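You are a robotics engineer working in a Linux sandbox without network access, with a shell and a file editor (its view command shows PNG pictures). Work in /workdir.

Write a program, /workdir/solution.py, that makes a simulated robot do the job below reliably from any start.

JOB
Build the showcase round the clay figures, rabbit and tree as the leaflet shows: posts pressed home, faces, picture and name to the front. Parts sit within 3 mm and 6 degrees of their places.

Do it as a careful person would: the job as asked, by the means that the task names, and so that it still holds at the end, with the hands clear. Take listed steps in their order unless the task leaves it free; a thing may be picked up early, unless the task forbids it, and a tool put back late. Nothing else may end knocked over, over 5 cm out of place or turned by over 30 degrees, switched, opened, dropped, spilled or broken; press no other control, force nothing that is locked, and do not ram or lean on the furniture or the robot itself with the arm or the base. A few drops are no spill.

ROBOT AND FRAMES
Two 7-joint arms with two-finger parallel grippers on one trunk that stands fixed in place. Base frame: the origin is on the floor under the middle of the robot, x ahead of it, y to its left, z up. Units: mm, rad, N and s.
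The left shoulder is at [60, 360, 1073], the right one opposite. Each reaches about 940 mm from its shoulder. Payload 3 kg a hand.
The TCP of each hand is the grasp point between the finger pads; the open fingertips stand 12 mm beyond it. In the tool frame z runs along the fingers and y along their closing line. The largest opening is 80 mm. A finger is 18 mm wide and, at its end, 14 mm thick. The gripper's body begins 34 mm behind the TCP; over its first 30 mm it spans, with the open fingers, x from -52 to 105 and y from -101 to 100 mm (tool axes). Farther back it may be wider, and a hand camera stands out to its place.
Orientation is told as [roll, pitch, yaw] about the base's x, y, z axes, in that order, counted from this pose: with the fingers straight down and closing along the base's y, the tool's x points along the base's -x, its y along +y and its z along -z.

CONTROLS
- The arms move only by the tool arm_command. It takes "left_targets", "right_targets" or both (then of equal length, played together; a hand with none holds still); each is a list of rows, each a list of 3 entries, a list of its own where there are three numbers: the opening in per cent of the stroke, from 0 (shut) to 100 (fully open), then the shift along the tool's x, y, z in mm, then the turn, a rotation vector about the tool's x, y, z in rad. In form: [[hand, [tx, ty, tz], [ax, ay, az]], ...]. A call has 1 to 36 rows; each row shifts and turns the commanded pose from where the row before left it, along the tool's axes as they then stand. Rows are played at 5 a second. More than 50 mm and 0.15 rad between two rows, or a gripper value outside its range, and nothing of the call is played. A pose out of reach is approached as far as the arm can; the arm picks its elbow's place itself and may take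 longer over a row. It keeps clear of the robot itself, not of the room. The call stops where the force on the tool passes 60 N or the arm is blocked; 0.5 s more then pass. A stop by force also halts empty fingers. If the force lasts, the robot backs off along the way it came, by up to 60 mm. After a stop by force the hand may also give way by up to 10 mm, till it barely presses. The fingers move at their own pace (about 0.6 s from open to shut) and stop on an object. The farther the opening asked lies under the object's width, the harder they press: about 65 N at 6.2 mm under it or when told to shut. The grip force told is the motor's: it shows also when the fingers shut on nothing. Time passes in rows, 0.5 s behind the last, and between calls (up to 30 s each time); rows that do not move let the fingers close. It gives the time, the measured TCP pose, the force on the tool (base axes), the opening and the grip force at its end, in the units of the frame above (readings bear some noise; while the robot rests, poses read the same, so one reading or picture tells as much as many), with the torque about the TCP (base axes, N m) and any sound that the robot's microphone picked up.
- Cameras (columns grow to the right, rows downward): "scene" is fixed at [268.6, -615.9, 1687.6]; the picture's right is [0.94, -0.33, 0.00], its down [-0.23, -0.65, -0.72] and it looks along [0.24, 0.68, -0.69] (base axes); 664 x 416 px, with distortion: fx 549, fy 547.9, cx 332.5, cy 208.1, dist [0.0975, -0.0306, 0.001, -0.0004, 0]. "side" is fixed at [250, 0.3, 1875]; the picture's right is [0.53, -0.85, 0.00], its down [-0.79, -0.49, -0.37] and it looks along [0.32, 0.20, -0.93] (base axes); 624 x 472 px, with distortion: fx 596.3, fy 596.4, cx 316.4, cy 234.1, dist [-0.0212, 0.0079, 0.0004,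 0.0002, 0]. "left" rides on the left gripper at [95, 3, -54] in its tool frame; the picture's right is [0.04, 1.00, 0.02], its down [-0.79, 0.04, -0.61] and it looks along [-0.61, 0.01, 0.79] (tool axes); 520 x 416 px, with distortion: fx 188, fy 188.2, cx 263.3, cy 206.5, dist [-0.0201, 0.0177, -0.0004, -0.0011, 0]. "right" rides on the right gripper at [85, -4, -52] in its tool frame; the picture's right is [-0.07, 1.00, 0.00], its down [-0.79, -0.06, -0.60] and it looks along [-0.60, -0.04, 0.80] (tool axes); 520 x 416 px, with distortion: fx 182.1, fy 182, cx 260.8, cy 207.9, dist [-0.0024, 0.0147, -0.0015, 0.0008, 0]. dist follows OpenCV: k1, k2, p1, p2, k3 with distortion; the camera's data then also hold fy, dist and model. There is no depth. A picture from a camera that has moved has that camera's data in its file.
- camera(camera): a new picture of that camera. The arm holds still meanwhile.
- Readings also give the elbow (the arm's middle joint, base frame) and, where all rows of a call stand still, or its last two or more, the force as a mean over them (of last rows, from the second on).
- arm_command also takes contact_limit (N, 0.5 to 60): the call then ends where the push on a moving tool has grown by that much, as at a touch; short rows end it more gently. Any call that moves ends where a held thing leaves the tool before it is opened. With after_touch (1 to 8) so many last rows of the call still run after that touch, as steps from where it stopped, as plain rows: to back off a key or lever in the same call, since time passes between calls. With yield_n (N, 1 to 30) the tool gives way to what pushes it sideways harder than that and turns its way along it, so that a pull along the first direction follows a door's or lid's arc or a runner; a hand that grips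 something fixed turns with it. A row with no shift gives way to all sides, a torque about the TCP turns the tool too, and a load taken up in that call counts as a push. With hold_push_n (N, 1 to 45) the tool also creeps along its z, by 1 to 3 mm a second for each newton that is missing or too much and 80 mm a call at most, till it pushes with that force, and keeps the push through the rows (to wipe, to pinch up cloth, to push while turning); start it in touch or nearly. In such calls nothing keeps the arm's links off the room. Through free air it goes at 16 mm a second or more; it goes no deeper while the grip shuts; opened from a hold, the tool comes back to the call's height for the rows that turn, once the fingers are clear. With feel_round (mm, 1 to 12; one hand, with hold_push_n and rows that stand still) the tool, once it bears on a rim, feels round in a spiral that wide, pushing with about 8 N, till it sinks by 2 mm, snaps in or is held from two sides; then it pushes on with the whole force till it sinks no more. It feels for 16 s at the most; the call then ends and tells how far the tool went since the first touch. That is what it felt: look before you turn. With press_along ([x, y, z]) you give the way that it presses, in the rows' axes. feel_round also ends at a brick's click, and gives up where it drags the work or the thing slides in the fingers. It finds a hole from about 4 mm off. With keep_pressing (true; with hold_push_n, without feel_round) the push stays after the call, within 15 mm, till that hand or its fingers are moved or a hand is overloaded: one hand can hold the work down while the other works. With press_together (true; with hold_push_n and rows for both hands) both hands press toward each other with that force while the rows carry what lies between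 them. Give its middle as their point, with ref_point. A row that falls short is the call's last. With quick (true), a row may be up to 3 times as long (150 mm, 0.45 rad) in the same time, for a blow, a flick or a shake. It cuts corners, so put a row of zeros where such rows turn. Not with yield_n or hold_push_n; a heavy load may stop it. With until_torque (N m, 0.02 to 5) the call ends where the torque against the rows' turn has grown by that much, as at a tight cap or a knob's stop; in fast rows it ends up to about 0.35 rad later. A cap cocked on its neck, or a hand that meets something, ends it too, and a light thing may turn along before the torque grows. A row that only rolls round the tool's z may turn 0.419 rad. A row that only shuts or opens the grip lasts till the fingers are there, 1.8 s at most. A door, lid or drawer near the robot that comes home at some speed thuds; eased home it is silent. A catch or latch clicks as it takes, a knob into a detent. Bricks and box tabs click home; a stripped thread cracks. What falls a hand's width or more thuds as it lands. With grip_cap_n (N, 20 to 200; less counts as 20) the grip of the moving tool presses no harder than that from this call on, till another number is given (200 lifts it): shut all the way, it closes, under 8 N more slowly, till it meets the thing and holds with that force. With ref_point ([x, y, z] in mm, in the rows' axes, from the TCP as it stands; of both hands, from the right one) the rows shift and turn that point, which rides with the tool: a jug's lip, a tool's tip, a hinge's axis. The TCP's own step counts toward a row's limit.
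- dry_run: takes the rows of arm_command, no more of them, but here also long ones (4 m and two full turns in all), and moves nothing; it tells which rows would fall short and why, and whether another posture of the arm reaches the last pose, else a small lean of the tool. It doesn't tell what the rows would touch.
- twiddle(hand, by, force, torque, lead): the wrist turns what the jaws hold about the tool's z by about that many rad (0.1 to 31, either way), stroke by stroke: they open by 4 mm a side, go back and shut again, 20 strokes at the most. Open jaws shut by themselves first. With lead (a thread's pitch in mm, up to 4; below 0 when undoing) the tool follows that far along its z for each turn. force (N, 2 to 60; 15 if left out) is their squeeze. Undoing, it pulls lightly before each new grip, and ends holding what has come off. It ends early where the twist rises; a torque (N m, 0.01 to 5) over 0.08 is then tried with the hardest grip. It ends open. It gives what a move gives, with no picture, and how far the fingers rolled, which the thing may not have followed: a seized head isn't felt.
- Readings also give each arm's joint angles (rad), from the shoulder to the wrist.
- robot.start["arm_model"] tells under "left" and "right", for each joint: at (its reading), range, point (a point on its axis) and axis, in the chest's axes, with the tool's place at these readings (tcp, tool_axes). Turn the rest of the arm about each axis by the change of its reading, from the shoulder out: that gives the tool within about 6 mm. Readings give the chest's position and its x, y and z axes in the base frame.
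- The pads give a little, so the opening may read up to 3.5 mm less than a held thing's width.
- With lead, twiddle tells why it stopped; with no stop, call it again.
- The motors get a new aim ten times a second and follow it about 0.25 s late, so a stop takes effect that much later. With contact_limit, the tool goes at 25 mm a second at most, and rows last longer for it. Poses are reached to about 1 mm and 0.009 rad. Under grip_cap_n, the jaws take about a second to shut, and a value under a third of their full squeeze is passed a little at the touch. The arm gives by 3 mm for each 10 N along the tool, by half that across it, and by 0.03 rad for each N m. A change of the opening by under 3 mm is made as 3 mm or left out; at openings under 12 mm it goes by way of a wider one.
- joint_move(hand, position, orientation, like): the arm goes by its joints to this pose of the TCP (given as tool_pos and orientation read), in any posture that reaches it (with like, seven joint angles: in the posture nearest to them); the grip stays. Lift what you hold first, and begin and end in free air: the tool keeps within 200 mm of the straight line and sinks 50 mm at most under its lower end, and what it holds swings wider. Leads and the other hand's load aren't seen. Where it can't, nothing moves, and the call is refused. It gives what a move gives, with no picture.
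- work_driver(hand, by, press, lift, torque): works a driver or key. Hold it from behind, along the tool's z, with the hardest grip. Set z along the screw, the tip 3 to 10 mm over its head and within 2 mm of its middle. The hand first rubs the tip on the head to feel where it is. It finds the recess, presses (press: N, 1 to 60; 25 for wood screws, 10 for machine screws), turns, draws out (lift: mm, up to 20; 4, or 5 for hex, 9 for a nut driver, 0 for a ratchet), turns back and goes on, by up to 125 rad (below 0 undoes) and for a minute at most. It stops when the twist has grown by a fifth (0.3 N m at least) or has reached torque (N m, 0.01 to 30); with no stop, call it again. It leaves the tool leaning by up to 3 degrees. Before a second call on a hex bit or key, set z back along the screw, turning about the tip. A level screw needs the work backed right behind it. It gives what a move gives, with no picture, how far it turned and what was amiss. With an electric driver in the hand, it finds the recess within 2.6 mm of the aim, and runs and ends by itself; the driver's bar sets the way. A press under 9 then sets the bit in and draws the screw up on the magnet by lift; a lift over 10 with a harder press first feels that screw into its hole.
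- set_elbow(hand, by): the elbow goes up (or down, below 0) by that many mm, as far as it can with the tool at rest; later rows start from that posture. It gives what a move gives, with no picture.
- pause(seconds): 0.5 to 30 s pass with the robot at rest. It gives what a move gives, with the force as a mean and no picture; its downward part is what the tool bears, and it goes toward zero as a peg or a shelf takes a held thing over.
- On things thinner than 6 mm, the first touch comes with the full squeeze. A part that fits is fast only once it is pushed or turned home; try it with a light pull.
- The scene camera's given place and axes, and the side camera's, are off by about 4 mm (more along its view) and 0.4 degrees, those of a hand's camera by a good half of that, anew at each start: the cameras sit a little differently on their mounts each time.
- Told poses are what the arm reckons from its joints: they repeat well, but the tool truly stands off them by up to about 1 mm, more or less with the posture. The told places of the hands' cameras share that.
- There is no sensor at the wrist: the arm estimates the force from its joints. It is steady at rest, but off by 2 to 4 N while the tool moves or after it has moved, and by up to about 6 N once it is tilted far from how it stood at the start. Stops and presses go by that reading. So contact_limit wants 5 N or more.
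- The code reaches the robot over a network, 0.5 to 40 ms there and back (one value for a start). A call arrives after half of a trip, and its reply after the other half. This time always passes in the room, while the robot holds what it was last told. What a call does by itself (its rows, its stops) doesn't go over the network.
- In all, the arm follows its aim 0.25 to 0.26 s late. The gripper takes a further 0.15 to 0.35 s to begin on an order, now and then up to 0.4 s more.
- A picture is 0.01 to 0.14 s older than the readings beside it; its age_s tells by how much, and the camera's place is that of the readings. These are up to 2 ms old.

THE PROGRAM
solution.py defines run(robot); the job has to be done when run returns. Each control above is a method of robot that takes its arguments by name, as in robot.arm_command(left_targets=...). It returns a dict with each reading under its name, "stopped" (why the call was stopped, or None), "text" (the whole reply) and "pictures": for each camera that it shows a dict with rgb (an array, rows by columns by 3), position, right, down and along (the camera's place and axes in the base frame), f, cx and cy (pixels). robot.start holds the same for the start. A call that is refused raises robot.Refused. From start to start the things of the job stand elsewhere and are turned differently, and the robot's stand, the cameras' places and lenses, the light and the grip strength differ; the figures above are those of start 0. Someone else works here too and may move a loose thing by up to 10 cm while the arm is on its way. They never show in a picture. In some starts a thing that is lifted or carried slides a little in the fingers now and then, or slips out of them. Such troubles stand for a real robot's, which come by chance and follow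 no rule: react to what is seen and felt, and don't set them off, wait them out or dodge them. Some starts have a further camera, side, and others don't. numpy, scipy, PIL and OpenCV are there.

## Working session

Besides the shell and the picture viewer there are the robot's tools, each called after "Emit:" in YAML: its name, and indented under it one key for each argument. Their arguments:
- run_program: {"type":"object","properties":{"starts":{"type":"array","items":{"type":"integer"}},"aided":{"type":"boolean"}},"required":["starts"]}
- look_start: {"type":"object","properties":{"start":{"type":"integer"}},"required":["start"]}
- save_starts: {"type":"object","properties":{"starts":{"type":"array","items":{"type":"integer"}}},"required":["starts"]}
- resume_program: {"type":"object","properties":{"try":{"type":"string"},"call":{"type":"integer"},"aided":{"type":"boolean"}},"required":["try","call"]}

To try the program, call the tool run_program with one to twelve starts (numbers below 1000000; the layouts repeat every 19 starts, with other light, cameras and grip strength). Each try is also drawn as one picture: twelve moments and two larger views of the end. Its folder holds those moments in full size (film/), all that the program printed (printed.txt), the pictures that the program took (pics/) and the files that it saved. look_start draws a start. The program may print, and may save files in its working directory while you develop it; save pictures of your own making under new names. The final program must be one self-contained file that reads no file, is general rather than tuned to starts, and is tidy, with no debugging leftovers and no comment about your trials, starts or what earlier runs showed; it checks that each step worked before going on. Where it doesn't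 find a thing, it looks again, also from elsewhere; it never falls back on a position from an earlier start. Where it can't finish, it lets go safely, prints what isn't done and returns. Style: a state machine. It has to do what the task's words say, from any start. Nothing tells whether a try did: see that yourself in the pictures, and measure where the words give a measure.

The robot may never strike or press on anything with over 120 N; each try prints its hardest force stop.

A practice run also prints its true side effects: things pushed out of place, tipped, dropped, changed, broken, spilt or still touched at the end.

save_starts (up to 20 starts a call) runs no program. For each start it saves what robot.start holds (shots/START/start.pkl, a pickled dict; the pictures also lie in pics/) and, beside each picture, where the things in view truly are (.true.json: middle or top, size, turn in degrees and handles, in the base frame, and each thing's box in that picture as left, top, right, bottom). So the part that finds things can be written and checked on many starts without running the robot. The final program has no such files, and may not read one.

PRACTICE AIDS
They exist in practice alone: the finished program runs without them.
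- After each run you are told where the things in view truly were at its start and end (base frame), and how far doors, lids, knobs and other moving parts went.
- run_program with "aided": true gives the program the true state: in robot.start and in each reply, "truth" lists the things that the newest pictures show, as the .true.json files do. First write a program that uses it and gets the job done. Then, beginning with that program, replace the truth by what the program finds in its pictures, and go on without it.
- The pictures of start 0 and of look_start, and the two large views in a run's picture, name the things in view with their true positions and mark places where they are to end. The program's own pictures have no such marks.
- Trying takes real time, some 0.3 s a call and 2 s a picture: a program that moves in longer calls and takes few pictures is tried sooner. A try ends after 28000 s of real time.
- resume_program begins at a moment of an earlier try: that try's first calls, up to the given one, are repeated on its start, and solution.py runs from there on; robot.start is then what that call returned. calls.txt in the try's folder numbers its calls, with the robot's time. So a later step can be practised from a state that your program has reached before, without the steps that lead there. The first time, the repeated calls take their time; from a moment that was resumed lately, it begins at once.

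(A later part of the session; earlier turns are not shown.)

```bash
cd /workdir && cat src/70_parts.py
```

```text
# ---------------------------------------------------------------- the things of the job

NO_SHIFT = np.zeros((1, 3))
PITCHES = np.arange(-7, 6) * 0.15
STEEP_PITCHES = np.r_[-1.1, math.pi / 2 + np.arange(-7, 7) * 0.115, -math.pi / 2 + np.arange(-7, 4) * 0.115]


def spaced(reach, step):
    count = int(reach / step)
    return np.arange(-count, count + 1) * step


def turns(count, full=2 * math.pi):
    return np.arange(count) * full / count


def level_shifts(reach, step):
    return np.array([(x, y, 0) for x in spaced(reach, step) for y in spaced(reach, step)])


def tilt_of(frame):
    return math.acos(np.clip(frame.axes[2, 2], -1, 1))


def stood_up(frame):
    return Frame(frame.origin, turn(-lean_toward(frame.axes[:, 2])) @ frame.axes, frame.scale)


class Thing:
    """How a thing looks and how it is handled. frame is where it was last seen, in the board's frame."""

    bulk = []  # upright prisms round it: half width, half depth, radius of the corners, top
    foot = 0.0  # how far it reaches under its origin
    nest = None  # the solid that it may stand in, and its origin's height there
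    grid, blur = 4.0, 2.5  # a search's step in mm and the width of its edges in pixels
    sure = 0.4  # the score from which it counts as seen
    spread = (3, 3, 2, 0.01, 0.01, 0.1)  # how far a fit may shift and turn it
    play = (2, 0.3, 2, 0.004, 0.05, 0.004)  # how far it may shift and turn in the fingers, in the tool's axes
    side = "right"  # the half of the board where it is looked for first
    sights = (0.3, -1.0)  # the left hand's yaws for a close look at it
    symmetry = 1  # in how many ways round it fits its place
    leeway = 5.0, 0.06  # how far it may seem shifted and turned from its place
    entry, give = 7.0, 3.0  # how deep it goes into its place, and how much of that may seem to be missing
    squeeze, push = FIRM, 7.0  # the forces with which it is held and set in
    sway = 0.0  # the lean in the fingers that need not be made good
    least_slant = 0.0  # the slant of view that it takes to see it slide in the fingers
    snaps, hides = False, True  # whether it clicks home, and whether it hides what is behind or under it
    recline = 0.0, 0.0  # its middle's height and its slope when it lies
    most_raised, most_rolled = 8.0, 0.3  # how far over its middle, and how aslant, it can be gripped when it lies
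    loose = True  # whether it stands where someone may shift it
    standoff = 0.0  # how far the hand draws back from its place to pass the lid's rim
    guided = False  # whether it is surely in its place once it has gone all the way in

    def __init__(self, name, place=(0, 0, 0), yaw=0.0):
        self.name, self.home = name, LEVEL.child(place, yaw)
        self.frame, self.built, self.clicked = None, False, False
        self.fallen, self.toppled = False, False  # whether it may have fallen since it was last set down, or ever
        self.facing = 0.0  # how clearly the pictures so far have shown that the frame has it the right way round

    def lose(self):
        self.fallen, self.toppled, self.facing = True, True, 0.0

    @property
    def height(self):
        return self.bulk[-1][3]

    @property
    def lying(self):
        return tilt_of(self.frame) > 0.8

    @property
    def pitches(self):
        """A thing that lies is taken at such a slant that the hand can stand it up."""
        return STEEP_PITCHES if self.lying else PITCHES

    def hull(self):
        return np.vstack([box_points((-w - r, -d - r, -self.foot), (w + r, d + r, top), 20) for w, d, r, top in self.bulk])

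    def middle(self, frame):
        return frame.to_base((0, 0, (self.height - self.foot) / 2))

    def solids(self, frame):
        if tilt_of(frame) > 0.3:
            hull = frame.to_base(self.hull()).astype(np.float32)
            middle, (width, depth), angle = cv2.minAreaRect(hull[:, :2].copy())
            return [(*middle, math.radians(angle), width / 2, depth / 2, 0, hull[:, 2].max())]
        tops = [frame.to_base((0, 0, top)) for *_, top in self.bulk]
        return [(*top[:2], frame.yaw, *shape[:3], top[2]) for top, shape in zip(tops, self.bulk)]

    def edges(self, eye):
        """Its edge models as it looks from the eye, in its own axes, by the mix of colours in which they show."""
        raise NotImplementedError

    def grasps(self, scale):
        raise NotImplementedError

    def fits_hand(self, grasp, scale):
        return gap_to(held_by(grasp, scale).to_local(BODY_POINTS * (1, 0, 1)), self.solids(LEVEL)) > 5

    def low_grasps(self, ground, scale):
        """Its grasps when it lies: from above and clear of the ground; if need be with less play, or from one side."""
        for grasp in self.grasps(scale):
            tool = as_gripped(self.frame, grasp).carry(held_by(grasp, scale).inverse())
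            if tool.axes[2, 2] > -0.6 or abs(tool.axes[2, 1]) > self.most_rolled:
                continue
            tight, wide = grasp.width + 5, min(grasp.width + 35, STROKE)
            aside = (wide - tight) / 2 / scale * tool.axes[:, 1] * (1, 1, 0)
            upward = (UP - tool.axes[2, 1] * tool.axes[:, 1]) @ self.frame.axes / (1 - tool.axes[2, 1] ** 2)
            for opening, side, cost in ((grasp.opening, 0, 0.0), (tight, 0, 3.0), (wide, 1, 6.0), (wide, -1, 6.0)):
                tips = tool.to_base(np.vstack([finger_points(opening), finger_points(tight)])) + side * aside
                rise = np.clip(np.max(top_under(tips, ground, 2) + 1.0 - tips[:, 2]), 0, self.most_raised)
                yield grasp._replace(point=grasp.point + rise * upward, opening=opening, drag=side * aside,
                                     cost=grasp.cost + cost + rise / 5)

    def stances(self):
        """The ways in which it may stand on a spot."""
        return [LEVEL.child((0, 0, self.foot))]

    def falls(self):
        """The ways in which it may lie on a spot after a fall."""
        return []

    def laid(self, heading, roll=0.0):
        """Its frame when it lies with its middle over the origin; at roll 0 it is on its back."""
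        height, slope = self.recline
        axes = turn_z(heading) @ turn([slope - math.pi / 2, 0, 0]) @ turn_z(roll)
        return Frame(height * UP - axes @ self.middle(LEVEL), axes)

    def twins(self, frame):
        """The frames in which it looks much the same."""
        return []

    def sources(self, grasp):
        return [(0.0, self.frame if self.fallen and tilt_of(self.frame) > 0.06 else stood_up(self.frame))]

    def way_back(self, source, solids):
        """Where it is set down again if it does not get to its goal."""
        return source

    def goals(self, plinth):
        return [(0.0, plinth.carry(self.home).child((0, 0, 0), yaw)) for yaw in turns(self.symmetry)]

    def stands(self):
        """The ways in which it may be stood up on a spot, to be taken anew."""
        return []

    def beds(self):
        """The ways in which it may be laid down on a spot, the same side up as it lies now."""
        return [self.laid(heading, math.atan2(*-self.frame.axes[2, :2])) for heading in turns(8)]

    def moved_to(self, frame):
        other = copy.copy(self)
        other.frame = frame
        return other

    def at_home(self, plinth, lenience):
        off = plinth.carry(self.home).sees(self.frame)
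        turned = max(abs(wrap(off.yaw, 2 * math.pi / self.symmetry)), tilt_of(off))
        return np.linalg.norm(off.origin) < self.leeway[0] and turned < self.leeway[1] + lenience

    def views(self, frame, shots, coarse=False):
        return {shot.filtered(mix): rows for shot in shots for mix, rows in self.edges(frame.to_local(shot.place)).items()}

    def edge_score(self, frame, shots, shifts=NO_SHIFT, coarse=False):
        votes, count = np.sum([edge_votes(shot, frame.edges(rows), shifts, self.blur if coarse else 1.3)
                               for shot, rows in self.views(frame, shots, coarse).items()], 0)
        return votes / (count + 12)

    def score(self, frame, shots, shifts=NO_SHIFT, coarse=False):
        """How well the shots show it at each shift from the frame."""
        return self.edge_score(frame, shots, shifts, coarse)

    def judged(self, frame, shots):
        """How surely the shots show it at the frame, and that frame."""
        return self.edge_score(frame, shots)[0], frame

    def best_of(self, frames, shots, shifts, coarse=False, judge=None):
        scores = np.array([(judge or self.score)(frame, shots, shifts, coarse) for frame in frames])
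        which, where = np.unravel_index(np.argmax(scores), scores.shape)
        return scores[which, where], frames[which].shifted(shifts[where])

    def fit(self, frame, shots, spread, about=None, reaches=(4, 3, 2)):
        """The frame that lays its edges on those in the shots."""
        about, change = about or frame.child((0, 0, self.height / 2)), np.zeros(6)
        for reach in reaches:
            views = self.views(frame.nudged(about, change), shots)
            change = fit_edges(list(views), lambda x, shot: frame.nudged(about, x).edges(views[shot]),
                               change, spread, (reach,), prior=np.zeros(6)).x
        return frame.nudged(about, change)

    def measure(self, frame, shots):
        """Its exact frame from a rough one, both in the base frame, with the score."""
        turned = [frame.child((0, 0, 0), yaw) for yaw in (-0.06, 0, 0.06)]
        return self.judged(self.fit(self.best_of(turned, shots, level_shifts(6, 1.5))[1], shots, self.spread), shots)

    def measure_fallen(self, frame, shots):
        """The same where it may lie at any height and slant."""
        ways = np.vstack([np.zeros(6), np.eye(6)[3:], -np.eye(6)[3:]])
        for step, angle in ((4.0, 0.2), (2.5, 0.12), (1.6, 0.08), (1.0, 0.04)):
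            about = Frame(self.middle(frame), frame.axes)
            frames = [frame.nudged(about, angle * way) for way in ways] + self.twins(frame)
            shifts = np.array(list(itertools.product(spaced(3.1 * step, step), repeat=3)))
            frame = self.best_of(frames, shots, shifts, coarse=step > 2)[1]
        fits = [self.fit(start, shots, (3, 3, 3, 0.06, 0.06, 0.06)) for start in [frame] + self.twins(frame)[:1]]
        return self.judged(self.best_of(fits, shots, NO_SHIFT)[1], shots)

    def oriented(self, frame, shots):
        """The frame, turned the way round that the shots show."""
        return frame

    def measure_held(self, held, shot):
        """Its frame in the tool's axes; it is taken to have slid only where that fits the picture clearly better.

        Only an upright thing slides, and the more steeply the camera looks down on it, the less of that shows."""
        frame = shot.tool.carry(held)
        swung = [frame.nudged(shot.tool, np.array([0, 0, 0, roll, swing, 0]))
                 for roll in spaced(self.sway, 0.07) for swing in spaced(0.2, 0.05 if roll else 0.025)]
        slant = np.linalg.norm(unit(shot.tool.origin - shot.place)[:2])
        reach = np.interp(slant * (tilt_of(frame) < 0.8), (self.least_slant, 0.8), (2, 32))
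        slid = self.best_of(swung, [shot], np.outer(np.arange(-4, reach), -UP), judge=self.edge_score)[1]
        fits = [self.fit(start, [shot], self.play, shot.tool, (5, 3, 2)) for start in (frame, slid)]
        scores = [self.edge_score(fit, [shot])[0] for fit in fits]
        return max(scores), shot.tool.sees(fits[int(scores[1] > scores[0] + 0.06)])

    def matches(self, board, shots, tiles, fallen):
        """The scores and frames of the best matches on the tiles, each of which is an array of spots on the board."""
        stances, measure = (self.falls(), self.measure_fallen) if fallen else (self.stances(), self.measure)
        peaks = [self.best_of([board.child(spots[0]).carry(stance) for stance in stances], shots,
                              board.to_base(spots) - board.to_base(spots[0]), coarse=True) for spots in tiles if stances]
        peaks.sort(key=lambda peak: -peak[0])
        return [measure(frame, shots) for score, frame in peaks[:8] if score > 0.7 * peaks[0][0]]


class Figure(Thing):
    side, entry, squeeze, push, sway, recline = "left", 5.0, GENTLE, 6.0, 0.15, (14.0, -0.1)
    spread, play = (3, 3, 0.3, 0.002, 0.002, 0.15), (1.5, 1, 1, 0.05, 0.08, 0.04)
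    sights, leeway, least_slant = (0.5, -0.3, -1.3, -2.5), (2.8, 0.06), 0.4
    holds = []  # where it is gripped, with its width there; all but the first only serve when it lies

    def __init__(self, name):
        super().__init__(name, (*SEATS[name], PLINTH_TOP - self.entry))

    def edges(self, eye):
        return {PLAIN: figure_outline(self.name, eye)}

    def score(self, frame, shots, shifts=NO_SHIFT, coarse=False):
        odds, shown = np.sum([figure_odds(self.name, frame, shot, shifts, 4.0 if coarse else 1.2) for shot in shots], 0)
        return odds / (shown + (600 if coarse else 200))

    def judged(self, frame, shots):
        """Both its outline and its colours have to fit."""
        return min(self.edge_score(frame, shots)[0], 0.7 * self.score(frame, shots)[0]), frame

    def measure(self, frame, shots):
        """Where two shots show it clearly, those in which something hides it are left out."""
        frame = self.best_of([frame], shots, level_shifts(10, 2), coarse=True)[1]
        odds = [self.score(frame, [shot])[0] for shot in shots]
        if sum(each > 0.5 for each in odds) > 1:
            shots = [shot for shot, each in zip(shots, odds) if each > 0.25]
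        turned = [frame.child((0, 0, 0), yaw) for yaw in turns(24 // self.symmetry)]
        return self.judged(self.fit(self.best_of(turned, shots, level_shifts(4, 1))[1], shots, self.spread), shots)

    def falls(self):
        return [self.laid(heading, roll) for heading in turns(12) for roll in turns(2 if self.symmetry == 1 else 1)]

    def twins(self, frame):
        return [frame.child((0, 0, 0), yaw) for yaw in turns(12 // self.symmetry)[1:]]

    def grasps(self, scale):
        return [Grasp(point, yaw, pitch, width * scale, width * scale + 10, rank)
                for rank, (point, width) in enumerate(self.holds if self.lying else self.holds[:1])
                for yaw in turns(48) for pitch in self.pitches]

    def stands(self):
        return [LEVEL.child((0, 0, 0), yaw) for yaw in turns(12)]

    def goals(self, plinth):
        """Where there is no room to seat it facing the front, it is seated as nearly so as can be, and taken anew."""
        seat = plinth.carry(self.home)
        return super().goals(plinth) + [(6 + abs(wrap(yaw)), seat.child((0, 0, 0), yaw)) for yaw in turns(12)[1:]]


class Doll(Figure):
    bulk = [(0, 0, 16, 45), (0, 0, 14, 66), (0, 0, 10, 72), (0, 0, 6, 80)]
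    holds = [((0, 0.5, 61), 26.5), ((0, 0, 27), 28.0), ((0, 0, 5), 30.0)]


class Rabbit(Figure):
    bulk = [(0, 0, 15, 8), (0, 0, 12, 36), (0, 0, 8, 50)]
    holds = [((0, 0, 5), 30.0)]

    def grasps(self, scale):
        """It sits steadiest when taken by the sides of its body; by its head or from front to back it may turn."""
< truncated lines 296-309 >
...igin is at its shoulder, over the tenon."""

    bulk = [(8, 8, 0, 100), (0, 0, 3, 108)]
    foot, nest, entry, symmetry, push, snaps = 10.0, (POST_RACK, 14), 10.0, 4, 15.0, True
    grid, blur, sure, leeway, loose = 1.5, 1.3, 0.5, (9.0, 0.3), False
    most_raised, most_rolled, recline = 13.0, 0.72, (8.0, 0.0)

    @property
    def play(self):
        """It comes out of its rack quite upright."""
        return Thing.play if self.fallen else (1, 0.3, 2, 0.004, 0.008, 0.004)

    @staticmethod
    def edges(eye):
        rows = []
        for yaw in turns(4):
            side = LEVEL.child((0, 0, 0), yaw)
            x, y, z = side.to_local(eye)
            face = [np.zeros((0, 9))]
            for s in (-1, 1):
                if y < -8 or z > 100:
                    face.append(line((2 * s, -8, 100), (8 * s, -8, 100), 2, trim=0.35))
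                if -y - 8 > 0.4 * abs(x):
                    face += [line((2 * s, -8, 0), (2 * s, -8, 100), 12, (-s, 0, 0), 0.04),
                             line((2 * s, -8, 0), (8 * s, -8, 0), 2, trim=0.4)]
                if y < -8 and s * x < 8:
                    face.append(line((8 * s, -8, 0), (8 * s, -8, 100), 12, trim=0.04))
            rows.append(side.edges(np.vstack(face)))
        return {PLAIN: np.vstack(rows)}

    def judged(self, frame, shots):
        """Where it has fallen, its dark grooves have to show in their own right."""
        votes, count = np.sum([edge_votes(shot, frame.edges(rows[rows[:, 6:].any(1)]), NO_SHIFT, 1.3)
                               for shot, rows in self.views(frame, shots).items()], 0)[:, 0]
        return min(self.edge_score(frame, shots)[0], votes / (count + 12) if self.fallen else 1.0), frame

    def stances(self):
        return [LEVEL.child((0, 0, self.foot), yaw) for yaw in spaced(0.5 * self.fallen, 0.5)]

    def falls(self):
        """It may lie flat or lean on something."""
        leant = [LEVEL.child((0, 0, 8), heading).child((0, 0, 0), 0, (lean, 0))
                 for lean, count in ((0.25, 8), (0.55, 12), (0.9, 16), (1.25, 20)) for heading in turns(count)]
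        return ([self.laid(heading) for heading in turns(30, math.pi)]
                + [frame.shifted(-self.middle(frame) * (1, 1, 0)) for frame in leant])

    def twins(self, frame):
        return [frame.child((0, 0, 100), 0, (math.pi, 0))]

    def oriented(self, frame, shots):
        """Where it lies, the brass pin tells its top."""
        def yellow(way):
            pin = way.to_base([(x, y, z) for x in (-1, 1) for y in (-1, 1) for z in (103, 105, 107)])
            return sum(np.sum(np.sort(-tint(shot.sample(shot.project(pin)))[:, 1])[-6:]) for shot in shots)

        return max([frame, *self.twins(frame)], key=yellow) if tilt_of(frame) > 0.3 else frame

    def beds(self):
        roll = math.atan2(*-self.frame.axes[2, :2])
        return [self.laid(heading, roll - wrap(roll, math.pi / 2)) for heading in turns(8)]

    def grasps(self, scale):
        heights = [(78, 0.0), (90, 0.6), (55, 1.0)] + [(32, 1.5), (12, 2.5)] * self.lying
        return [Grasp((0, 0, z), yaw, pitch, 16 * scale, 16 * scale + 11, cost + 12 * abs(spin), spin=spin)
                for z, cost in heights for yaw in turns(4) for pitch in self.pitches
                for spin in spaced(0.3 * self.lying, 0.15)]


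class Slab(Thing):
    """A flat part that stands on its edge, with its length along x and its front, if it has one, toward -y."""

    sights = (0.4, -0.3, -1.2)

    def outline(self, eye):
        length, thickness, _, height = self.bulk[0]
        rows = box_outline((2 * length, 2 * thickness, height), eye, height / 14)
        return rows[(rows[:, 2] > 0.1) | (np.abs(rows[:, 0]) > length - 9)]

    def faces(self, frame, shots, reach, heights):
        """For each shot that shows a face well: 1 for the front or -1 for the back, and its tints at the heights."""
        x, z = np.meshgrid(np.linspace(-reach, reach, 40), heights)
        for shot in shots:
            way = unit(frame.to_local(shot.place) - (0, 0, z.mean()))[1]
            pixels = shot.project(frame.to_base(np.stack([x, np.full(x.shape, np.sign(way) * self.bulk[0][1]), z], -1)))
            if abs(way) > 0.25 and shot.shows(pixels).all():
                yield -np.sign(way), tint(shot.sample(pixels)) - tint(shot.tone)

    def frontness(self, frame, shots):
        """Above zero where the shots say that the frame has it the right way round."""
        return 0.0

    def ways_round(self, frame):
        return [frame, frame.child((0, 0, 0), math.pi)]

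    def oriented(self, frame, shots):
        ways = self.ways_round(frame)
        fronts = [self.frontness(way, shots) + self.facing * (way is frame) for way in ways]
        self.facing = min(max(fronts), 0.3)
        return ways[np.argmax(fronts)]


class Pane(Slab):
    nest, side, entry, symmetry, sure = (PANE_RACK, 3), "left", 100.0, 2, 0.27
    spread, give = (3, 3, 1, 0.06, 0.003, 0.05), 16.0
    hides, guided, loose = False, True, False

    def __init__(self, name, length, place, yaw=0.0):
        super().__init__(name, (*place, PLINTH_TOP), yaw)
        self.bulk = [(length / 2, 1.5, 0, 98)]

    def edges(self, eye):
        return {GLASS: self.outline(eye)}

    def stances(self):
        return [LEVEL.child((0, 0, 0), 0, (lean, 0)) for lean in (-0.07, 0, 0.07)]

    def matches(self, board, shots, tiles, fallen):
        """It can only stand in a slot of the rack; after a fall it may be well off the middle."""
        reach = 48 if self.fallen else 24
        slots = [np.array([(PANE_RACK[0] + x, y, self.nest[1]) for x in spaced(reach, self.grid)]) for y in SLOTS]
        return super().matches(board, shots, slots, fallen)

    def blueness(self, frame, shots):
        sky = [np.median(face[..., 1] - face[..., 0]) for _, face in self.faces(frame, shots, 40, (42, 50))]
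        return min(sky, default=0.0)

    def measure(self, frame, shots):
        """It scores nothing where a pane of the other length fits better, or where it is painted and should not be."""
        score, frame = super().measure(frame, shots)
        other = Pane("other pane", 230 - 2 * self.bulk[0][0], (0, 0))
        rival = other.best_of([frame], shots, np.outer(spaced(25, 25), frame.axes[:, 0]) * frame.scale)[0]
        return score * (score > rival and (self.blueness(frame, shots) > 0.3) == self.hides), frame

    def measure_held(self, held, shot):
        """The hand's camera sees it only edge on."""
        return 0.0, held

    def sources(self, grasp):
        """It has some play in the rack. Fingers that lean farther take only its very edge, so as not to prise."""
        def leant(lean):
            play = np.clip(lean, -0.07, 0.07)
            return upright.child((0, 0, 0), 0, (play, 0)).child((0, 0, 94), 0, (lean - play, 0)).child((0, 0, -94))

        upright = stood_up(self.frame)
        return [(15 * abs(lean), leant(lean)) for lean in spaced(0.43 if grasp.point[2] > self.height else 0.08, 0.07)]

    def way_back(self, source, solids):
        """One that came out aslant goes back upright into a nearer slot, if one is free."""
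        for y in SLOTS[1::-1]:
            slot = LEVEL.child((PANE_RACK[0], y, self.nest[1]), math.pi * round(source.yaw / math.pi))
            if tilt_of(source) > 0.1 and top_under(slot.origin[None], solids, 5)[0] <= PANE_RACK[6]:
                return slot
        return source.shifted(self.frame.origin - source.origin)

    def goals(self, plinth):
        """Where the posts are in the fingers' way, it is left to slide the last bit."""
        return [(short / 2, goal.shifted(short * UP)) for _, goal in super().goals(plinth) for short in (0, 6, 12)]

    def grasps(self, scale):
        return [Grasp((x, 0, z), yaw, pitch, 3.0, 20.0, cost + abs(x) / 25)
                for z, cost in ((90, 0.0), (99, 2.5)) for x in spaced(self.bulk[0][0] - 20, 12.5)
                for yaw in (-math.pi / 2, math.pi / 2) for pitch in PITCHES]


class Backdrop(Pane):
    hides, symmetry, sure = True, 1, 0.38

    def frontness(self, frame, shots):
        """The front has a yellow sun in its blue; the back is plain."""
        return sum(side * (np.ptp(face[..., 1].mean(0)) - 0.35) for side, face in self.faces(frame, shots, 55, (74, 77, 80)))


class Lid(Thing):
    bulk = [(85, 60, 0, 6), (0, 0, 11, 25)]
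    entry, symmetry, grid, blur, hides = 8.0, 2, 6.0, 4.0, False
    play = (2, 0.5, 1, 0.01, 0.03, 0.05)
    nest = ((*PAD[:5], 30, 0), PAD[6])

    def solids(self, frame):
        """Once it is on the case, there is room under its rim."""
        (x, y, yaw, width, depth, *rest), knob = super().solids(frame)
        return [(x, y, yaw, width, depth - 8 * self.built, *rest), knob]

    def edges(self, eye):
        knob = ring(0, 0, 24.5, 10.8, 30, 1)
        knob[knob[:, :2] @ eye[:2] > 10.8 ** 2, 2] = 14.5
        holes = [ring(x, y - 10, 6, 2.85, 6) for x, y in HOLES]
        return {PLAIN: np.vstack([oblong(0, 0, 6, 170, 120, (12, 9)), *holes]), BRASS: knob}

    def stances(self):
        return [LEVEL.child((0, 0, 0), yaw) for yaw in turns(30, math.pi)]

    falls = stances

    def grasps(self, scale):
        return [Grasp((0, 0, 22), yaw, pitch, 21 * scale, 40.0, 2 * abs(math.sin(yaw)))
                for yaw in turns(24) for pitch in spaced(0.3, 0.15)]


class Plate(Slab):
    bulk = [(30, 2, 0, 26)]
    nest, grid, blur, leeway, recline = (HOLDER, 3), 3.0, 2.0, (8.0, 0.15), (2.0, 0.0)
    sure, sights, standoff, most_raised, inverted = 0.37, (0.0, -1.2, -2.9), 18.0, 16.5, False

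    def edges(self, eye):
        return {BRASS: self.outline(eye)}

    def views(self, frame, shots, coarse=False):
        """Its ends tell it from any long edge. Its colour finds it, and the plain pictures sharpen the fit."""
        views = super().views(frame, shots)
        if len(shots) == 1:
            return views
        views = {shot: rows[np.abs(rows[:, 0]) > 20] for shot, rows in views.items()}
        if abs(frame.axes[2, 1]) > 0.8:
            upper_face = LEVEL.child((0, 2 * np.sign(frame.axes[2, 1]), 13), 0, (math.pi / 2, 0))
            return views | dict.fromkeys(shots, upper_face.edges(oblong(0, 0, 0, 60, 26, (30, 14), -1)))
        dark_or_bright = [rows * (np.arange(9) < 6) for rows in views.values()]
        return views if coarse else views | dict(zip(shots, dark_or_bright))

    def measure(self, frame, shots):
        """It may stand in its holder or, a little lower, beside it."""
        heights = [frame.shifted(rise * UP) for rise in spaced(3 * (len(shots) > 2), 3)]
        return super().measure(self.best_of(heights, shots, level_shifts(6, 1.5))[1], shots)

    def stances(self):
        return [LEVEL.child((0, 0, 0), yaw) for yaw in turns(18, math.pi)]

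    def falls(self):
        return [self.laid(heading) for heading in turns(18, math.pi)]

    def frontness(self, frame, shots):
        """The name makes a band in the upper part of the front darker than the rest."""
        weights = np.array([0.5, -0.25, -0.25, -0.25, -0.25, 0.5])
        faces = self.faces(frame, shots, 22, (9.5, 14, 15, 16, 17, 22.5))
        return sum(side * (max(weights @ face[..., 2].mean(1), 0) - 0.04) for side, face in faces)

    def ways_round(self, frame):
        on_head = super().ways_round(frame.child((0, 0, self.height), 0, (0, math.pi)))
        return super().ways_round(frame) + on_head * self.toppled

    def oriented(self, frame, shots):
        """Where it stands on its head, that is noted, and the frame is still an upright one."""
        frame = super().oriented(frame, shots)
        self.inverted = tilt_of(frame) > 2.5
        self.facing *= not self.inverted
        return frame.child((0, 0, self.height), 0, (0, math.pi)) if self.inverted else frame

    def grasps(self, scale):
        """It is taken by its ends; where it lies, it may also be taken by its long edges."""
        ways = [(self.entry + 0.5, pitch) for pitch in (*PITCHES[PITCHES < 0.5], 0.75, 0.8)]
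        if self.lying:
            ways = [(0.5, pitch) for pitch in STEEP_PITCHES]
        return ([Grasp((0, y, tips_over(floor, pitch, scale)), yaw, pitch, 60 * scale, 60 * scale + 14, abs(y) / 4)
                 for y in (0, -3) for yaw in turns(2) for floor, pitch in ways]
                + [Grasp((x, 0, 13), yaw, pitch, 26 * scale, 26 * scale + 12, abs(x) / 8, roll)
                   for x in spaced(20, 10) for roll in (-math.pi / 2, math.pi / 2) for yaw in turns(2)
                   for pitch in (1.0, 1.3, 1.57, 1.85) if self.lying])

    def goals(self, plinth):
        """The hand can only set it in from the front, so it may have to be turned and stood on the pad first.

        From its head it is leant back on the pad, so that it comes to lie there with the name up."""
        stands = [(15 + abs(yaw), LEVEL.child((PAD[0] + 5, PAD[1] - 15, PAD[6]), yaw)) for yaw in spaced(3.1, 0.25)]
        if self.inverted:
            return [(abs(abs(stand.yaw) - 2), stand.child((0, 0, 1), 0, (-0.45, 0))) for _, stand in stands]
        return super().goals(plinth) + stands


class Plinth(Thing):
    bulk = [(90, 75, 0, PLINTH_TOP)]
    spread, grid, blur, sure = (3, 3, 0.5, 0.002, 0.002, 0.03), 2.0, 1.5, 0.38

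    def __init__(self, parts):
        super().__init__("plinth")
        self.parts, self.frame = parts, LEVEL

    def edges(self, eye):
        """Its holes, as far as they are still open and in sight, and the posts that stand in it."""
        built = [part for part in self.parts if part.built]
        solids = [TABLE] + [solid for part in built for solid in part.solids(part.home)]
        posts = [part.home.edges(part.edges(part.home.to_local(eye))[PLAIN]) for part in built if isinstance(part, Post)]
        rows = np.vstack([PLINTH_EDGES[top_under(PLINTH_EDGES, solids, 2.5) < 0], *posts])
        opaque = [solid for part in built if part.hides for solid in part.solids(part.home)]
        return {PLAIN: rows[in_sight(rows[:, :3], eye, [TABLE] + opaque)]}

    def measure(self, frame, shots):
        """It is taken to have slid far only where that fits the pictures clearly better."""
        near, far = self.fit(frame, shots, self.spread), super().measure(frame, shots)
        score = self.score(near, shots)[0]
        return far if far[0] > max(score + 0.1, 0.5) else (score, near)

    def stances(self):
        return [LEVEL.child((0, 0, 0), self.frame.yaw + yaw) for yaw in spaced(0.4, 0.04)]


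def leaflet():
    """The parts, step by step."""
    return [[Rabbit("rabbit"), Tree("tree")],
            [Doll("pink figure"), Doll("purple figure")],
            [Post("post", (*hole, PLINTH_TOP)) for hole in HOLES],
            [Backdrop("backdrop", 140, (0, 60))],
            [Pane("narrow pane", 90, (x, 10), math.pi / 2) for x in (75, -75)],
            [Pane("wide pane", 140, (0, -40))],
            [Lid("lid", (0, 10, PLINTH_TOP + 100))],
            [Plate("name plate", (*SLOT, PLINTH_TOP - Plate.entry))]]
```

```bash
cd /workdir; for s in 551 552; do echo == $s; grep -n "left the tool" runs/042_start$s/calls.txt | cut -c1-250; done; head -3 runs/042_start552/calls.txt | cut -c1-300; cat dev/why.py; cat dev/lie.py; cat src/40_survey.py
```

```text
== 551
== 552
1 3.4 s arm_command
2 6.7 s arm_command
3 10.8 s arm_command
# bench state of a run at a call; reasons why plans fail.  why.py START CALL
exec(open('/workdir/dev/vlib.py').read())
from collections import Counter
class R_: pass
def bench_at(run,call):
    R=Run(run) if not isinstance(run,Run) else run; st=R.state(call); r=R_(); r.start=R.start
    parts=sum(leaflet(),[]); b=Bench(r,parts)
    tr=open(f'/workdir/runs/{R.name}/trace.txt').read()
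    import re
    for k,a in b.arms.items():
        d=[d for d in R.info if d['side']==k and d['board']]
        a.board=Frame(*(d or [d for d in R.info if d['board']])[-1]['board'])
        m=re.search(k+r' \[.*leaflet \((\S+) (\S+) (\S+)\) y(\S+)',tr); v=[float(x) for x in m.groups()]
        a.leaflet=LEVEL.child(v[:3],np.radians(v[3]))
    b.arm=b.arms[st['arm']]; b.stock=st['stock']; b.plinth.frame=Frame(*st['plinth'])
    for c,n in re.findall(r'#(\d+) !! SKIP (.*)',tr):
        if int(c)<=call and len(parts)>len(st['frames']): parts.remove([p for p in parts if p.name==n][0])
    for p,f,bu in zip(parts,st['frames'],st['built']): p.frame=f and Frame(*f); p.built=bu
    part=parts[st['part']] if st['part'] is not None else None
    if part and part.frame and part.lying: part.lose()
    return R,b,part
def reason(b,arm,pose,rise,opening,solids):
    twist, lean = abs(pose[3] - arm.easy_yaw(pose)), np.linalg.norm(pose[4:])
    slack = min(arm.slack(pose), arm.slack(shifted(pose, rise * UP)))
    if lean>1.25: return 'lean'
    if twist > 2.5 + 0.4 * lean: return 'twist'
    if slack<10: return 'slack'
    room=clearance(arm,pose,opening,solids)
    if room>=1.5: return 'ok'
    H=hand_points(opening); P=arm.board.to_local(frame_of(pose).to_base(H))
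    g=[gap_to(P,[s]) for s in solids]; i=int(np.argmin(g))
    if g[i]*arm.board.scale>room+1e-6: return 'leaflet %.0f'%room
    j=np.argmin([gap_to(p[None],[solids[i]]) for p in P])
    return 'room %.1f %s pt %s'%(room,np.round(np.array(solids[i],float)).astype(int),H[j].round().astype(int))
if __name__=='__main__':
    R,b,part=bench_at(int(sys.argv[1]),int(sys.argv[2])); k=b.arm.board.scale
    print(part.name,part.frame.origin,'mid',part.middle(part.frame),'axis',part.frame.axes[:,2],'up in own',part.frame.axes[2])
    ground = GROUND + b.plinth.solids(b.plinth.frame); S=b.solids(part); n=0
    for g0 in part.grasps(k):
        g=part.raised(g0,ground,k) if part.lying else g0
        for a in b.arms.values():
            P=a.holding(held_by(g,k),part.sources()[0][1]); r=reason(b,a,P,60,g.opening,S)
            if r not in('lean',) and n<int(sys.argv[3]) and np.linalg.norm(P[4:])<0.9:
                n+=1
                goals=Counter(reason(b,a,a.holding(held_by(g,k),f),140,g.width+10,S).split(' ')[0] for _,f in part.goals(b.plinth.frame)+part.stopovers()) if r=='ok' else ''
                print(a.side[0],np.array(g.point),'y%d p%.2f'%(np.degrees(g.yaw),g.pitch),'fits' if part.fits_hand(g,k) else 'NOFIT','lean %.2f'%np.linalg.norm(P[4:]),r,dict(goals))
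# planner check for fallen parts at random landing poses.  lie.py KIND N SEED
__n=__name__; __name__='x'
exec(open('/workdir/dev/t20.py').read())
src=open('/workdir/dev/why.py').read(); exec(src[src.index('def reason'):src.index('if __name__')]); from collections import Counter
def case(kind,rng):
    while True:
        s=int(rng.integers(19)); S=setup(s)
        if S: break
    b,steps,F,B=S
    cls={'fig':Figure,'post':Post,'plate':Plate}[kind]; p=rng.choice([q for q in b.parts if isinstance(q,cls)])
    for q in b.parts:
        b.note(q,B.carry(F[q]))
        if b.parts.index(q)<b.parts.index(p): q.built=True; q.frame=q.home
    b.stock=[]; sol=b.solids(p); low=[x for x in sol if x[6]<25]; tall=[x for x in sol if x[6]>=25]
    r={'Doll':14,'Rabbit':12,'Tree':18,'Post':8,'Plate':2}[type(p).__name__]
    while True:
        t=max(rng.uniform(-.6,1),0); goal=p.home.origin if kind!='plate' or rng.random()<.5 else np.array([215,-45,0])
        xy=(F[p].origin*(1-t)+goal*t+rng.normal(0,35,3))*(1,1,0)
        f=p.laid(rng.uniform(0,7),rng.uniform(0,7) if kind=='fig' else np.pi*rng.integers(2)).shifted(xy)
        m=p.middle(f); ax=unit(f.axes[:,2]*(1,1,0)); L=(p.height+p.foot)/2; u=np.linspace(-L,L,15); P=m+np.outer(u,ax)
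        if kind=='plate':
            P=f.to_base(p.hull()); g=top_under(P,sol,0)
            if np.ptp(g)>0 or g[0]>25: continue
            f=f.shifted(g[0]*UP)
        else:
            if beside(P,tall).min()<r: continue
            g=top_under(P,low,0); g2=top_under(P,low,r)
            best=min(((np.max(g-k*u),k) for k in np.linspace(-.5,.5,41)),key=lambda x:x[0]+abs(x[1])*.01)
            if np.max(g2-best[1]*u)>best[0]+3: continue
            f=f.nudged(Frame(m,np.eye(3)),np.r_[0,0,best[0]+r-m[2],np.cross(ax,UP)*np.arctan(best[1])])
        if np.min(b.arm.leaflet.to_local(f.to_base(p.hull()))@LEAFLET_NORMAL)>0: break
    p.frame=f; p.lose(); return s,b,p
def why(b,p):
    k=b.arm.board.scale; S=b.solids(p); best=(-999,'unreach')
    for g in p.low_grasps([s for s in S if s[6]<25],k) if p.lying else p.grasps(k):
        for a in b.arms.values():
            r=reason(b,a,a.holding(held_by(g,k),as_gripped(p.sources()[0][1],g)),60,g.opening,S)
            v=99 if r=='ok' else float(r.split()[1]) if r[:4] in ('room','leaf') else -999
            if v>best[0] and p.fits_hand(g,k): best=(v,'p%.2f '%g.pitch+' '.join(r.split()))
    return best[1]
def chain(b,p):
    out=[]
    for hop in range(5):
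        c,plan=next(b.plans(p),NO_PLAN)
        if not plan: return False,out
        a,g,src,goal=plan; p.frame=goal; p.fallen=p.lying; b.arm=a
        out.append('%s z%d p%.2f>%s'%(a.side[0],g.point[2],g.pitch,('bed%d' if p.lying else 'up%d')%p.middle(goal)[0]))
        if p.at_home(b.plinth.frame,0): return True,out
    return False,out
if __n=='__main__':
    rng=np.random.default_rng(int(sys.argv[3])); T=Counter(); cpu=[]
    for i in range(int(sys.argv[2])):
        s,b,p=case(sys.argv[1],rng); f=p.frame; t0=time.process_time(); ok,out=chain(b,p); cpu.append(time.process_time()-t0); T[ok,len(out)]+=1
        if not ok or '-v' in sys.argv: print('OK' if ok else 'NO',i,'L%d'%s,p.name[:6],p.middle(f).round(),'ax%d'%np.degrees(np.arctan2(f.axes[1,2],f.axes[0,2])),'t%d'%np.degrees(tilt_of(f)),out,why(b,p) if not ok else '',flush=True)
    print(sys.argv[1],sorted(T.items()),'cpu mean %.0f max %.0f'%(np.mean(cpu),max(cpu)))


def sight_plinth(arm, guesses):
    """Looks down from above each guess in turn till two pictures agree on where the plinth is."""
    height = arm.shoulder[2] - 50
    plane = height - 250
    for guess in guesses:
        sightings = []
        for aside in (30, 110, -40):
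            arm.move(arm.within_reach([min(guess[0] - 50, 620), guess[1] + arm.sign * aside, height, 0, 0, 0]), settle=2)
            shot = arm.look()
            score, pixels, place = spot_plinth(shot, plane, guess, (220, 320))
            if score > 0.28:
                sightings.append((shot, pixels))
                guess = place
            if len(sightings) >= 2:
                board = board_from_sightings(sightings[-2:])
                if 0.8 < board.scale < 1.15:
                    yield board, [shot for shot, _ in sightings[-2:]]


def view_pose(arm, board, place, yaw, lean=0.0):
    """A pose with the TCP at a place of the board; yaw 0 looks to the back, lean makes the view flatter."""
    yaw += board.yaw + math.pi / 2
    return arm.within_reach(np.r_[board.to_base(place), yaw, lean * math.sin(yaw), -lean * math.cos(yaw)])


def sight_leaflet(board, shots):
    """The frame, on the board, of the edge on which the leaflet stands behind the racks."""
    foot, views = line((-160, 0, 0), (160, 0, 0), 40, UP, 0), []
    for shot in shots:
        for box in (((-290, -95, 0), (300, 168, 0)), ((-270, 130, 0), (-120, 145, 105)), ((120, 125, 0), (290, 150, 120))):
            shot = shot.without(board.to_base(corners(*box)))
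        views.append(shot.filtered(PAPER))
    feet = [LEVEL.child((0, 205, TABLE[6]), yaw) for yaw in spaced(0.2, 0.01)]
    shifts = np.outer(spaced(45, 1.5), (0, 1, 0))
    votes = np.array([sum(edge_votes(view, board.carry(frame).edges(foot), board.to_base(shifts) - board.origin, 2)[0]
                          for view in views) for frame in feet])
    which, where = np.unravel_index(np.argmax(votes), votes.shape)
    return feet[which].shifted(shifts[where]) if votes.max() > 25 else LEVEL.child((0, 180, TABLE[6]))


def survey(arm, guesses):
    """Finds the plinth and the leaflet with this hand's camera and learns how that camera sits on the hand."""
    for board, shots in sight_plinth(arm, guesses):
        board, fix, fit = calibrate(shots, board, camera_shift(shots), (6, 4, 2))
        if fit.share < 0.4:
            continue
        views = [((0, 10, 190), 0.0), ((0, 10, 135), 0.0), ((0, 0, 135), -1.3 * arm.sign), ((0, -25, 135), -2.5 * arm.sign)]
        for place, yaw in views:
            arm.fix = fix
            arm.move(view_pose(arm, board, place, yaw), settle=3)
            shots.append(arm.look())
            board, fix, fit = calibrate(shots, board, fix, (5, 3, 2))
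            if fit.share < 0.5:
                break
        else:
            arm.fix, arm.board, arm.leaflet = fix, board, sight_leaflet(board, shots[:4])
            return
    raise Trouble("the plinth was not found")
```

```bash
cd /workdir && cat src/20_arm.py
```

```text
# ---------------------------------------------------------------- arms

# A pose is [x, y, z, yaw, lean_x, lean_y]: the tool is turned about the vertical by yaw,
# which is not wrapped, and then leant by a level rotation vector.

FINGERS_DOWN = np.diag([-1.0, 1.0, -1.0])
UP = np.array([0.0, 0.0, 1.0])
STROKE, RELEASE = 80.0, 10.0  # the widest opening, and by how much the fingers open to let go
GENTLE, FIRM = 20.0, 200.0  # caps on the grip force


class Trouble(Exception):
    """A step did not work out."""


def axes_of(pose):
    return turn([pose[4], pose[5], 0]) @ turn_z(pose[3]) @ FINGERS_DOWN


def lean_toward(direction):
    """The level rotation vector that turns the vertical into this direction."""
    pivot = np.cross(UP, direction)
    return unit(pivot) * math.atan2(np.linalg.norm(pivot), direction[2])


def pose_of(place, axes, near_yaw=0.0):
    lean = lean_toward(-axes[:, 2])
    rest = turn(-lean) @ axes @ FINGERS_DOWN
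    return np.r_[place, near_yaw + wrap(math.atan2(rest[1, 0], rest[0, 0]) - near_yaw), lean[:2]]


def frame_of(pose):
    return Frame(pose[:3], axes_of(pose))


def shifted(pose, shift):
    return np.r_[pose[:3] + shift, pose[3:]]


def at_height(pose, z):
    return np.r_[pose[:2], z, pose[3:]]


def aim_after_stop(path, pose):
    """The arm's aim once it has stopped at the pose: on the path, unless it has given way to the side."""
    play = np.array([0.8, 0.8, 0.8, 0.007, 0.007, 0.007])
    starts, ways = (np.array(path[:-1]) - pose) / play, np.diff(path, axis=0) / play
    shares = -np.sum(starts * ways, 1) / np.maximum(np.sum(ways ** 2, 1), 1e-9)
    nearest = min(starts + np.clip(shares, 0, 1)[:, None] * ways, key=np.linalg.norm)
    return pose + play * np.clip(nearest, -1, 1)


def corners(low, high):
    return np.array(list(itertools.product(*zip(low, high))), float)


def finger_edges(opening):
    """The edges of the pads that the hand's own camera sees, in the tool's axes."""
    rows = []
    for s in (-1, 1):
        inner, back, outer = (s * (opening / 2 + d) for d in (0, 9.37, 14.28))
        rows += [line((8.8, back, -5.4), (8.8, back, 9.75), 8, (0, -s, 0), 0.15),
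                 line((8.8, inner, 9.75), (8.8, back, 9.75), 5, (0, 0, -1), 0.25),
                 line((-8.8, inner, -5.4), (-8.8, back, -5.4), 5, (1, 0, 0), 0.25),
                 line((8.8, outer, -5.4), (8.8, outer, 9.75), 5, trim=0.15)]
    return np.vstack(rows)


class Arm:
    """One arm with its gripper and camera."""

    def __init__(self, robot, side):
        self.robot, self.side = robot, side
        self.sign = 1 if side == "left" else -1
        model = robot.start["arm_model"][side]
        joints = np.array(model["point"], float)
        self.shoulder = joints[0] + robot.start["chest position"]
        self.span = np.linalg.norm(joints[3] - joints[0]) + np.linalg.norm(joints[4] - joints[3])
        to_wrist = np.array(model["tool_axes"]) @ (joints[4] - model["tcp"])
        self.wrist_back, self.wrist_aside = -to_wrist[2], math.hypot(*to_wrist[:2])
        self.pose, self.snapped, self.stalled = np.zeros(6), False, False
        self.take(robot.start)
        self.aim = self.pose.copy()
        self.asked = min(self.opening, STROKE)
        self.fix, self.board, self.leaflet = np.zeros(6), None, None
        self.mounts, self.tones = [], []
        self.rest = np.array([600.0, self.sign * 560.0, self.shoulder[2] - 80, 0, 0, 0])
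        self.easy_joints = list(model["at"])

    def take(self, reply):
        def read(name):
            return np.array(reply[f"{self.side}_{name}"], float)

        roll, pitch, yaw = read("orientation")
        axes = turn_z(yaw) @ turn([0, pitch, 0]) @ turn([roll, 0, 0]) @ FINGERS_DOWN
        self.pose = pose_of(read("tool_pos"), axes, self.pose[3])
        self.joints, self.opening = read("joint angles"), float(read("opening"))
        self.snapped |= "snap" in str(reply.get("heard"))

    def slack(self, pose):
        """How far the arm is from being fully stretched at this pose."""
        back = -axes_of(pose)[:, 2]
        way = self.shoulder - pose[:3] - self.wrist_back * back
        along = way @ back
        return self.span - math.hypot(along, np.linalg.norm(way - along * back) - self.wrist_aside)

    def easy_yaw(self, place):
        """The yaw at which the last joint is in the middle of its range."""
        way = place[:2] - self.shoulder[:2]
        return math.atan2(way[1], way[0]) - self.sign * math.pi / 4

    def holding(self, held, frame):
        """The pose at which a thing that is held so has this frame on the board."""
        tool = self.board.carry(frame).carry(held.inverse())
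        return pose_of(tool.origin, tool.axes, self.easy_yaw(tool.origin))

    def leant(self, pose, angle):
        """The pose, leant toward the shoulder."""
        return pose + np.r_[0, 0, 0, 0, angle * np.cross(UP, unit((self.shoulder - pose[:3]) * [1, 1, 0]))[:2]]

    def within_reach(self, pose, slack=22.0):
        """The pose, leant no more than it takes to reach it."""
        pose = np.array(pose, float)
        for _ in range(18):
            if self.slack(pose) < slack:
                pose = self.leant(pose, 0.03)
        while self.slack(pose) < slack:
            pose[:2] += 5 * unit(self.shoulder[:2] - pose[:2])
        return pose

    def targets(self, path):
        """The rows that lead through the poses, as the argument of a call."""
        rows = []
        for last, pose in zip([self.aim, *path], path):
            step = frame_of(last).sees(frame_of(pose))
            rows.append([100 * self.asked / STROKE, step.origin.tolist(), cv2.Rodrigues(step.axes)[0].ravel().tolist()])
        return {f"{self.side}_targets": rows}

    def can_follow(self, poses):
        poses = [self.within_reach(pose, 3.0) for pose in poses]
        path = [step for ends in zip([self.aim, *poses], poses) for step in np.linspace(*ends, 6)[1:]]
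        return "fall short" not in self.robot.dry_run(**self.targets(path))["text"]

    def cramped(self):
        """Whether the shoulder or the wrist has swung over into a posture that leaves little play."""
        return (self.joints[1] < 0 and abs(self.joints[2]) > 1.2) or abs(self.joints[4]) > 1.7

    def unwind(self):
        """Goes into free air, takes its easy posture and rests. With a joint at its end, the hand leans to get away."""
        free = shifted(self.rest, (-120, -40 * self.sign, 70))
        if self.stalled:
            ways = [self.leant(at_height(self.aim, free[2] + 60), angle) for angle in np.arange(8) * 0.15]
            self.move(next((way for way in ways if self.can_follow([way])), ways[-1]))
        else:
            self.move(free)
        reply = self.robot.joint_move(hand=self.side, position=free[:3].tolist(), orientation=[0, 0, 0],
                                      like=self.easy_joints)
        self.pose = free
        self.take(reply)
        self.aim = self.pose.copy()
        self.move(self.rest)

    def play(self, path, **options):
        """Sends the poses as rows, one each; returns why the arm stopped early, if it did."""
        for first in range(0, len(path), 36):
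            part = path[first:first + 36]
            reply = self.robot.arm_command(**self.targets(part), **options)
            self.pose[3] = (self.aim[3] + part[-1][3]) / 2
            self.take(reply)
            self.aim = aim_after_stop([self.aim, *part], self.pose) if reply["stopped"] else np.array(part[-1], float)
            if reply["stopped"]:
                return reply["stopped"]
        return None

    def path(self, *poses, step=40.0, eased=True):
        rows, last = [], self.aim
        for pose in poses:
            way = np.asarray(pose, float) - last
            size = max(np.linalg.norm(way[:3]) / step, (abs(way[3]) + np.linalg.norm(way[4:])) / 0.14)
            count = max(1, math.ceil(size))
            shares = np.r_[0.4, np.ones(count), 0.4] if eased and count > 1 else np.ones(count)
            rows += [last + way * t for t in np.cumsum(shares) / shares.sum()]
            last = rows[-1]
        return rows

    def move(self, *poses, step=40.0, settle=0):
        """Goes through free air along the poses and stands still for some rows."""
        rows = self.path(*poses, step=step)
        stopped = self.play(rows + [rows[-1]] * settle)
        miss = self.pose - rows[-1]
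        self.stalled = not stopped and (np.linalg.norm(miss[:3]) > 6 or np.linalg.norm(miss[3:]) > 0.06)
        if stopped or self.stalled:
            self.aim = self.pose.copy()
            raise Trouble(f"the {self.side} arm did not get there ({stopped or 'it fell short'})")
        self.aim += 0.3 * miss

    def feel(self, pose, limit=7.0, step=5.0):
        """Goes toward the pose; tells whether it met something, which it did if a second go gets no farther."""
        way = unit(pose[:3] - self.aim[:3])
        for go in range(6):
            before = self.pose[:3].copy()
            if not self.play(self.path(pose, step=step, eased=False) + [pose], contact_limit=limit):
                return False
            if self.snapped or (go and (self.pose[:3] - before) @ way < 1.0):
                break
            step = min(step, 2.5)
        return True

    def feel_along(self, poses, limit=7.0):
        return any(self.feel(pose, limit) for pose in poses)

    def grip(self, opening, force=None):
        self.asked, self.snapped = float(np.clip(opening, 0, STROKE)), False
        self.play([self.aim] * 2, **({} if force is None else {"grip_cap_n": force}))

    def look(self):
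        """A picture of the hand's camera, with the fingers masked and the tool's pose beside it."""
        shot = Shot(self.robot.camera(camera=self.side)["pictures"][self.side], self.fix)
        self.mounts.append(shot.told_axes @ np.c_[axes_of(self.pose), self.pose[:3] - shot.told_place])
        mount = np.mean(self.mounts, 0)
        u, _, vt = np.linalg.svd(shot.told_axes.T @ mount[:, :3])
        shot.tool = Frame(shot.told_place + shot.told_axes.T @ mount[:, 3], u @ vt)
        self.tones.append(shot.rgb.mean((0, 1)))
        shot.opening, shot.tone = self.opening, np.mean(self.tones[:2], 0)
        half = self.opening / 2
        for s in (-1, 1):
            pad = corners((-10, half - 2, -8), (10, half + 17, 12))
            shank = np.vstack([corners((-11, half + 4, -6), (11, half + 18, -6)),
                               corners((-12, half + 9, -38), (12, half + 29, -21))])
            for body in (pad, shank):
                shot = shot.without(shot.tool.to_base(body * [1, s, 1]))
        return shot.without(shot.tool.to_base(corners((-20, -100, -60), (22, 100, -33))))
```

```bash
cd /workdir && for s in 551 552; do echo == $s; wc -l runs/042_start$s/calls.txt; grep -v "arm_command$\|camera$\|dry_run$" runs/042_start$s/calls.txt | cut -c1-200 | tail -12; ls runs/042_start$s/pics/*.png | wc -l; ls runs/042_start$s/pics/*.png | xargs -n1 basename | tr '\n' ' ' | cut -c1-3000 | tail -c 900; done; cat dev/t72.py
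```

```text
== 551
477 runs/042_start551/calls.txt
166
ht.png 343_right.png 345_right.png 348_right.png 350_right.png 352_right.png 354_right.png 359_right.png 361_right.png 363_right.png 365_right.png 368_right.png 370_right.png 380_left.png 382_left.png 392_left.png 394_left.png 397_right.png 399_right.png 402_right.png 404_right.png 413_right.png 415_right.png 425_right.png 428_right.png 430_right.png 432_right.png 434_right.png 436_right.png 438_right.png 441_right.png 446_right.png 448_right.png 450_right.png 452_right.png 455_right.png 457_right.png 459_right.png 461_right.png 466_right.png 468_right.png 470_right.png 472_right.png 475_right.png 477_right.png 479_right.png 481_right.png 486_right.png 488_right.png 490_right.png 492_right.png 495_right.png 497_right.png 499_right.png 501_right.png 506_right.png 508_right.png 510_right.png 512_right.png 515_right.png 517_right.png 519_right.png 521_right.png 526_right.png 528_right.png 
== 552
404 runs/042_start552/calls.txt
141
ng 259_right.png 262_right.png 264_right.png 273_right.png 275_right.png 286_right.png 288_right.png 290_right.png 293_right.png 295_right.png 297_right.png 306_right.png 308_right.png 319_right.png 321_right.png 323_right.png 325_right.png 328_right.png 330_right.png 339_right.png 345_right.png 347_right.png 350_right.png 352_right.png 355_right.png 357_right.png 359_right.png 361_right.png 363_right.png 365_right.png 371_right.png 373_right.png 375_right.png 377_right.png 380_right.png 382_right.png 384_right.png 386_right.png 391_right.png 393_right.png 395_right.png 397_right.png 400_right.png 402_right.png 404_right.png 406_right.png 411_right.png 413_right.png 415_right.png 417_right.png 420_right.png 422_right.png 424_right.png 426_right.png 431_right.png 433_right.png 435_right.png 437_right.png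 440_right.png 442_right.png 444_right.png 446_right.png 451_right.png 453_right.png 
import json,sys,numpy as np,cv2
run=sys.argv[1]; P=np.array(eval(sys.argv[2]),float); half=int(sys.argv[3]); tiles=[]
for n in sys.argv[4:]:
    f=f'/workdir/runs/{run}/pics/{n[:3]}_{"left" if n[3]=="l" else "right"}'
    J=json.load(open(f+'.json')); I=cv2.imread(f+'.png')
    d=P-np.array(J['position']); z=d@J['along']; u=J['cx']+J['f']*(d@J['right'])/z; v=J['cy']+J['f']*(d@J['down'])/z
    k=160/half; M=np.array([[k,0,160-k*u],[0,k,160-k*v]]); T=cv2.warpAffine(I,M,(320,320),flags=cv2.INTER_CUBIC)
    cv2.drawMarker(T,(160,160),(0,0,255),0,8,1); cv2.putText(T,n,(3,14),0,0.5,(0,255,255),1); tiles.append(T)
    print(n,np.round(J['position']),np.round(J['along'],2))
while len(tiles)%4: tiles.append(tiles[0]*0)
cv2.imwrite('/workdir/v/t72.png',np.vstack([np.hstack(tiles[i:i+4]) for i in range(0,len(tiles),4)]))
```

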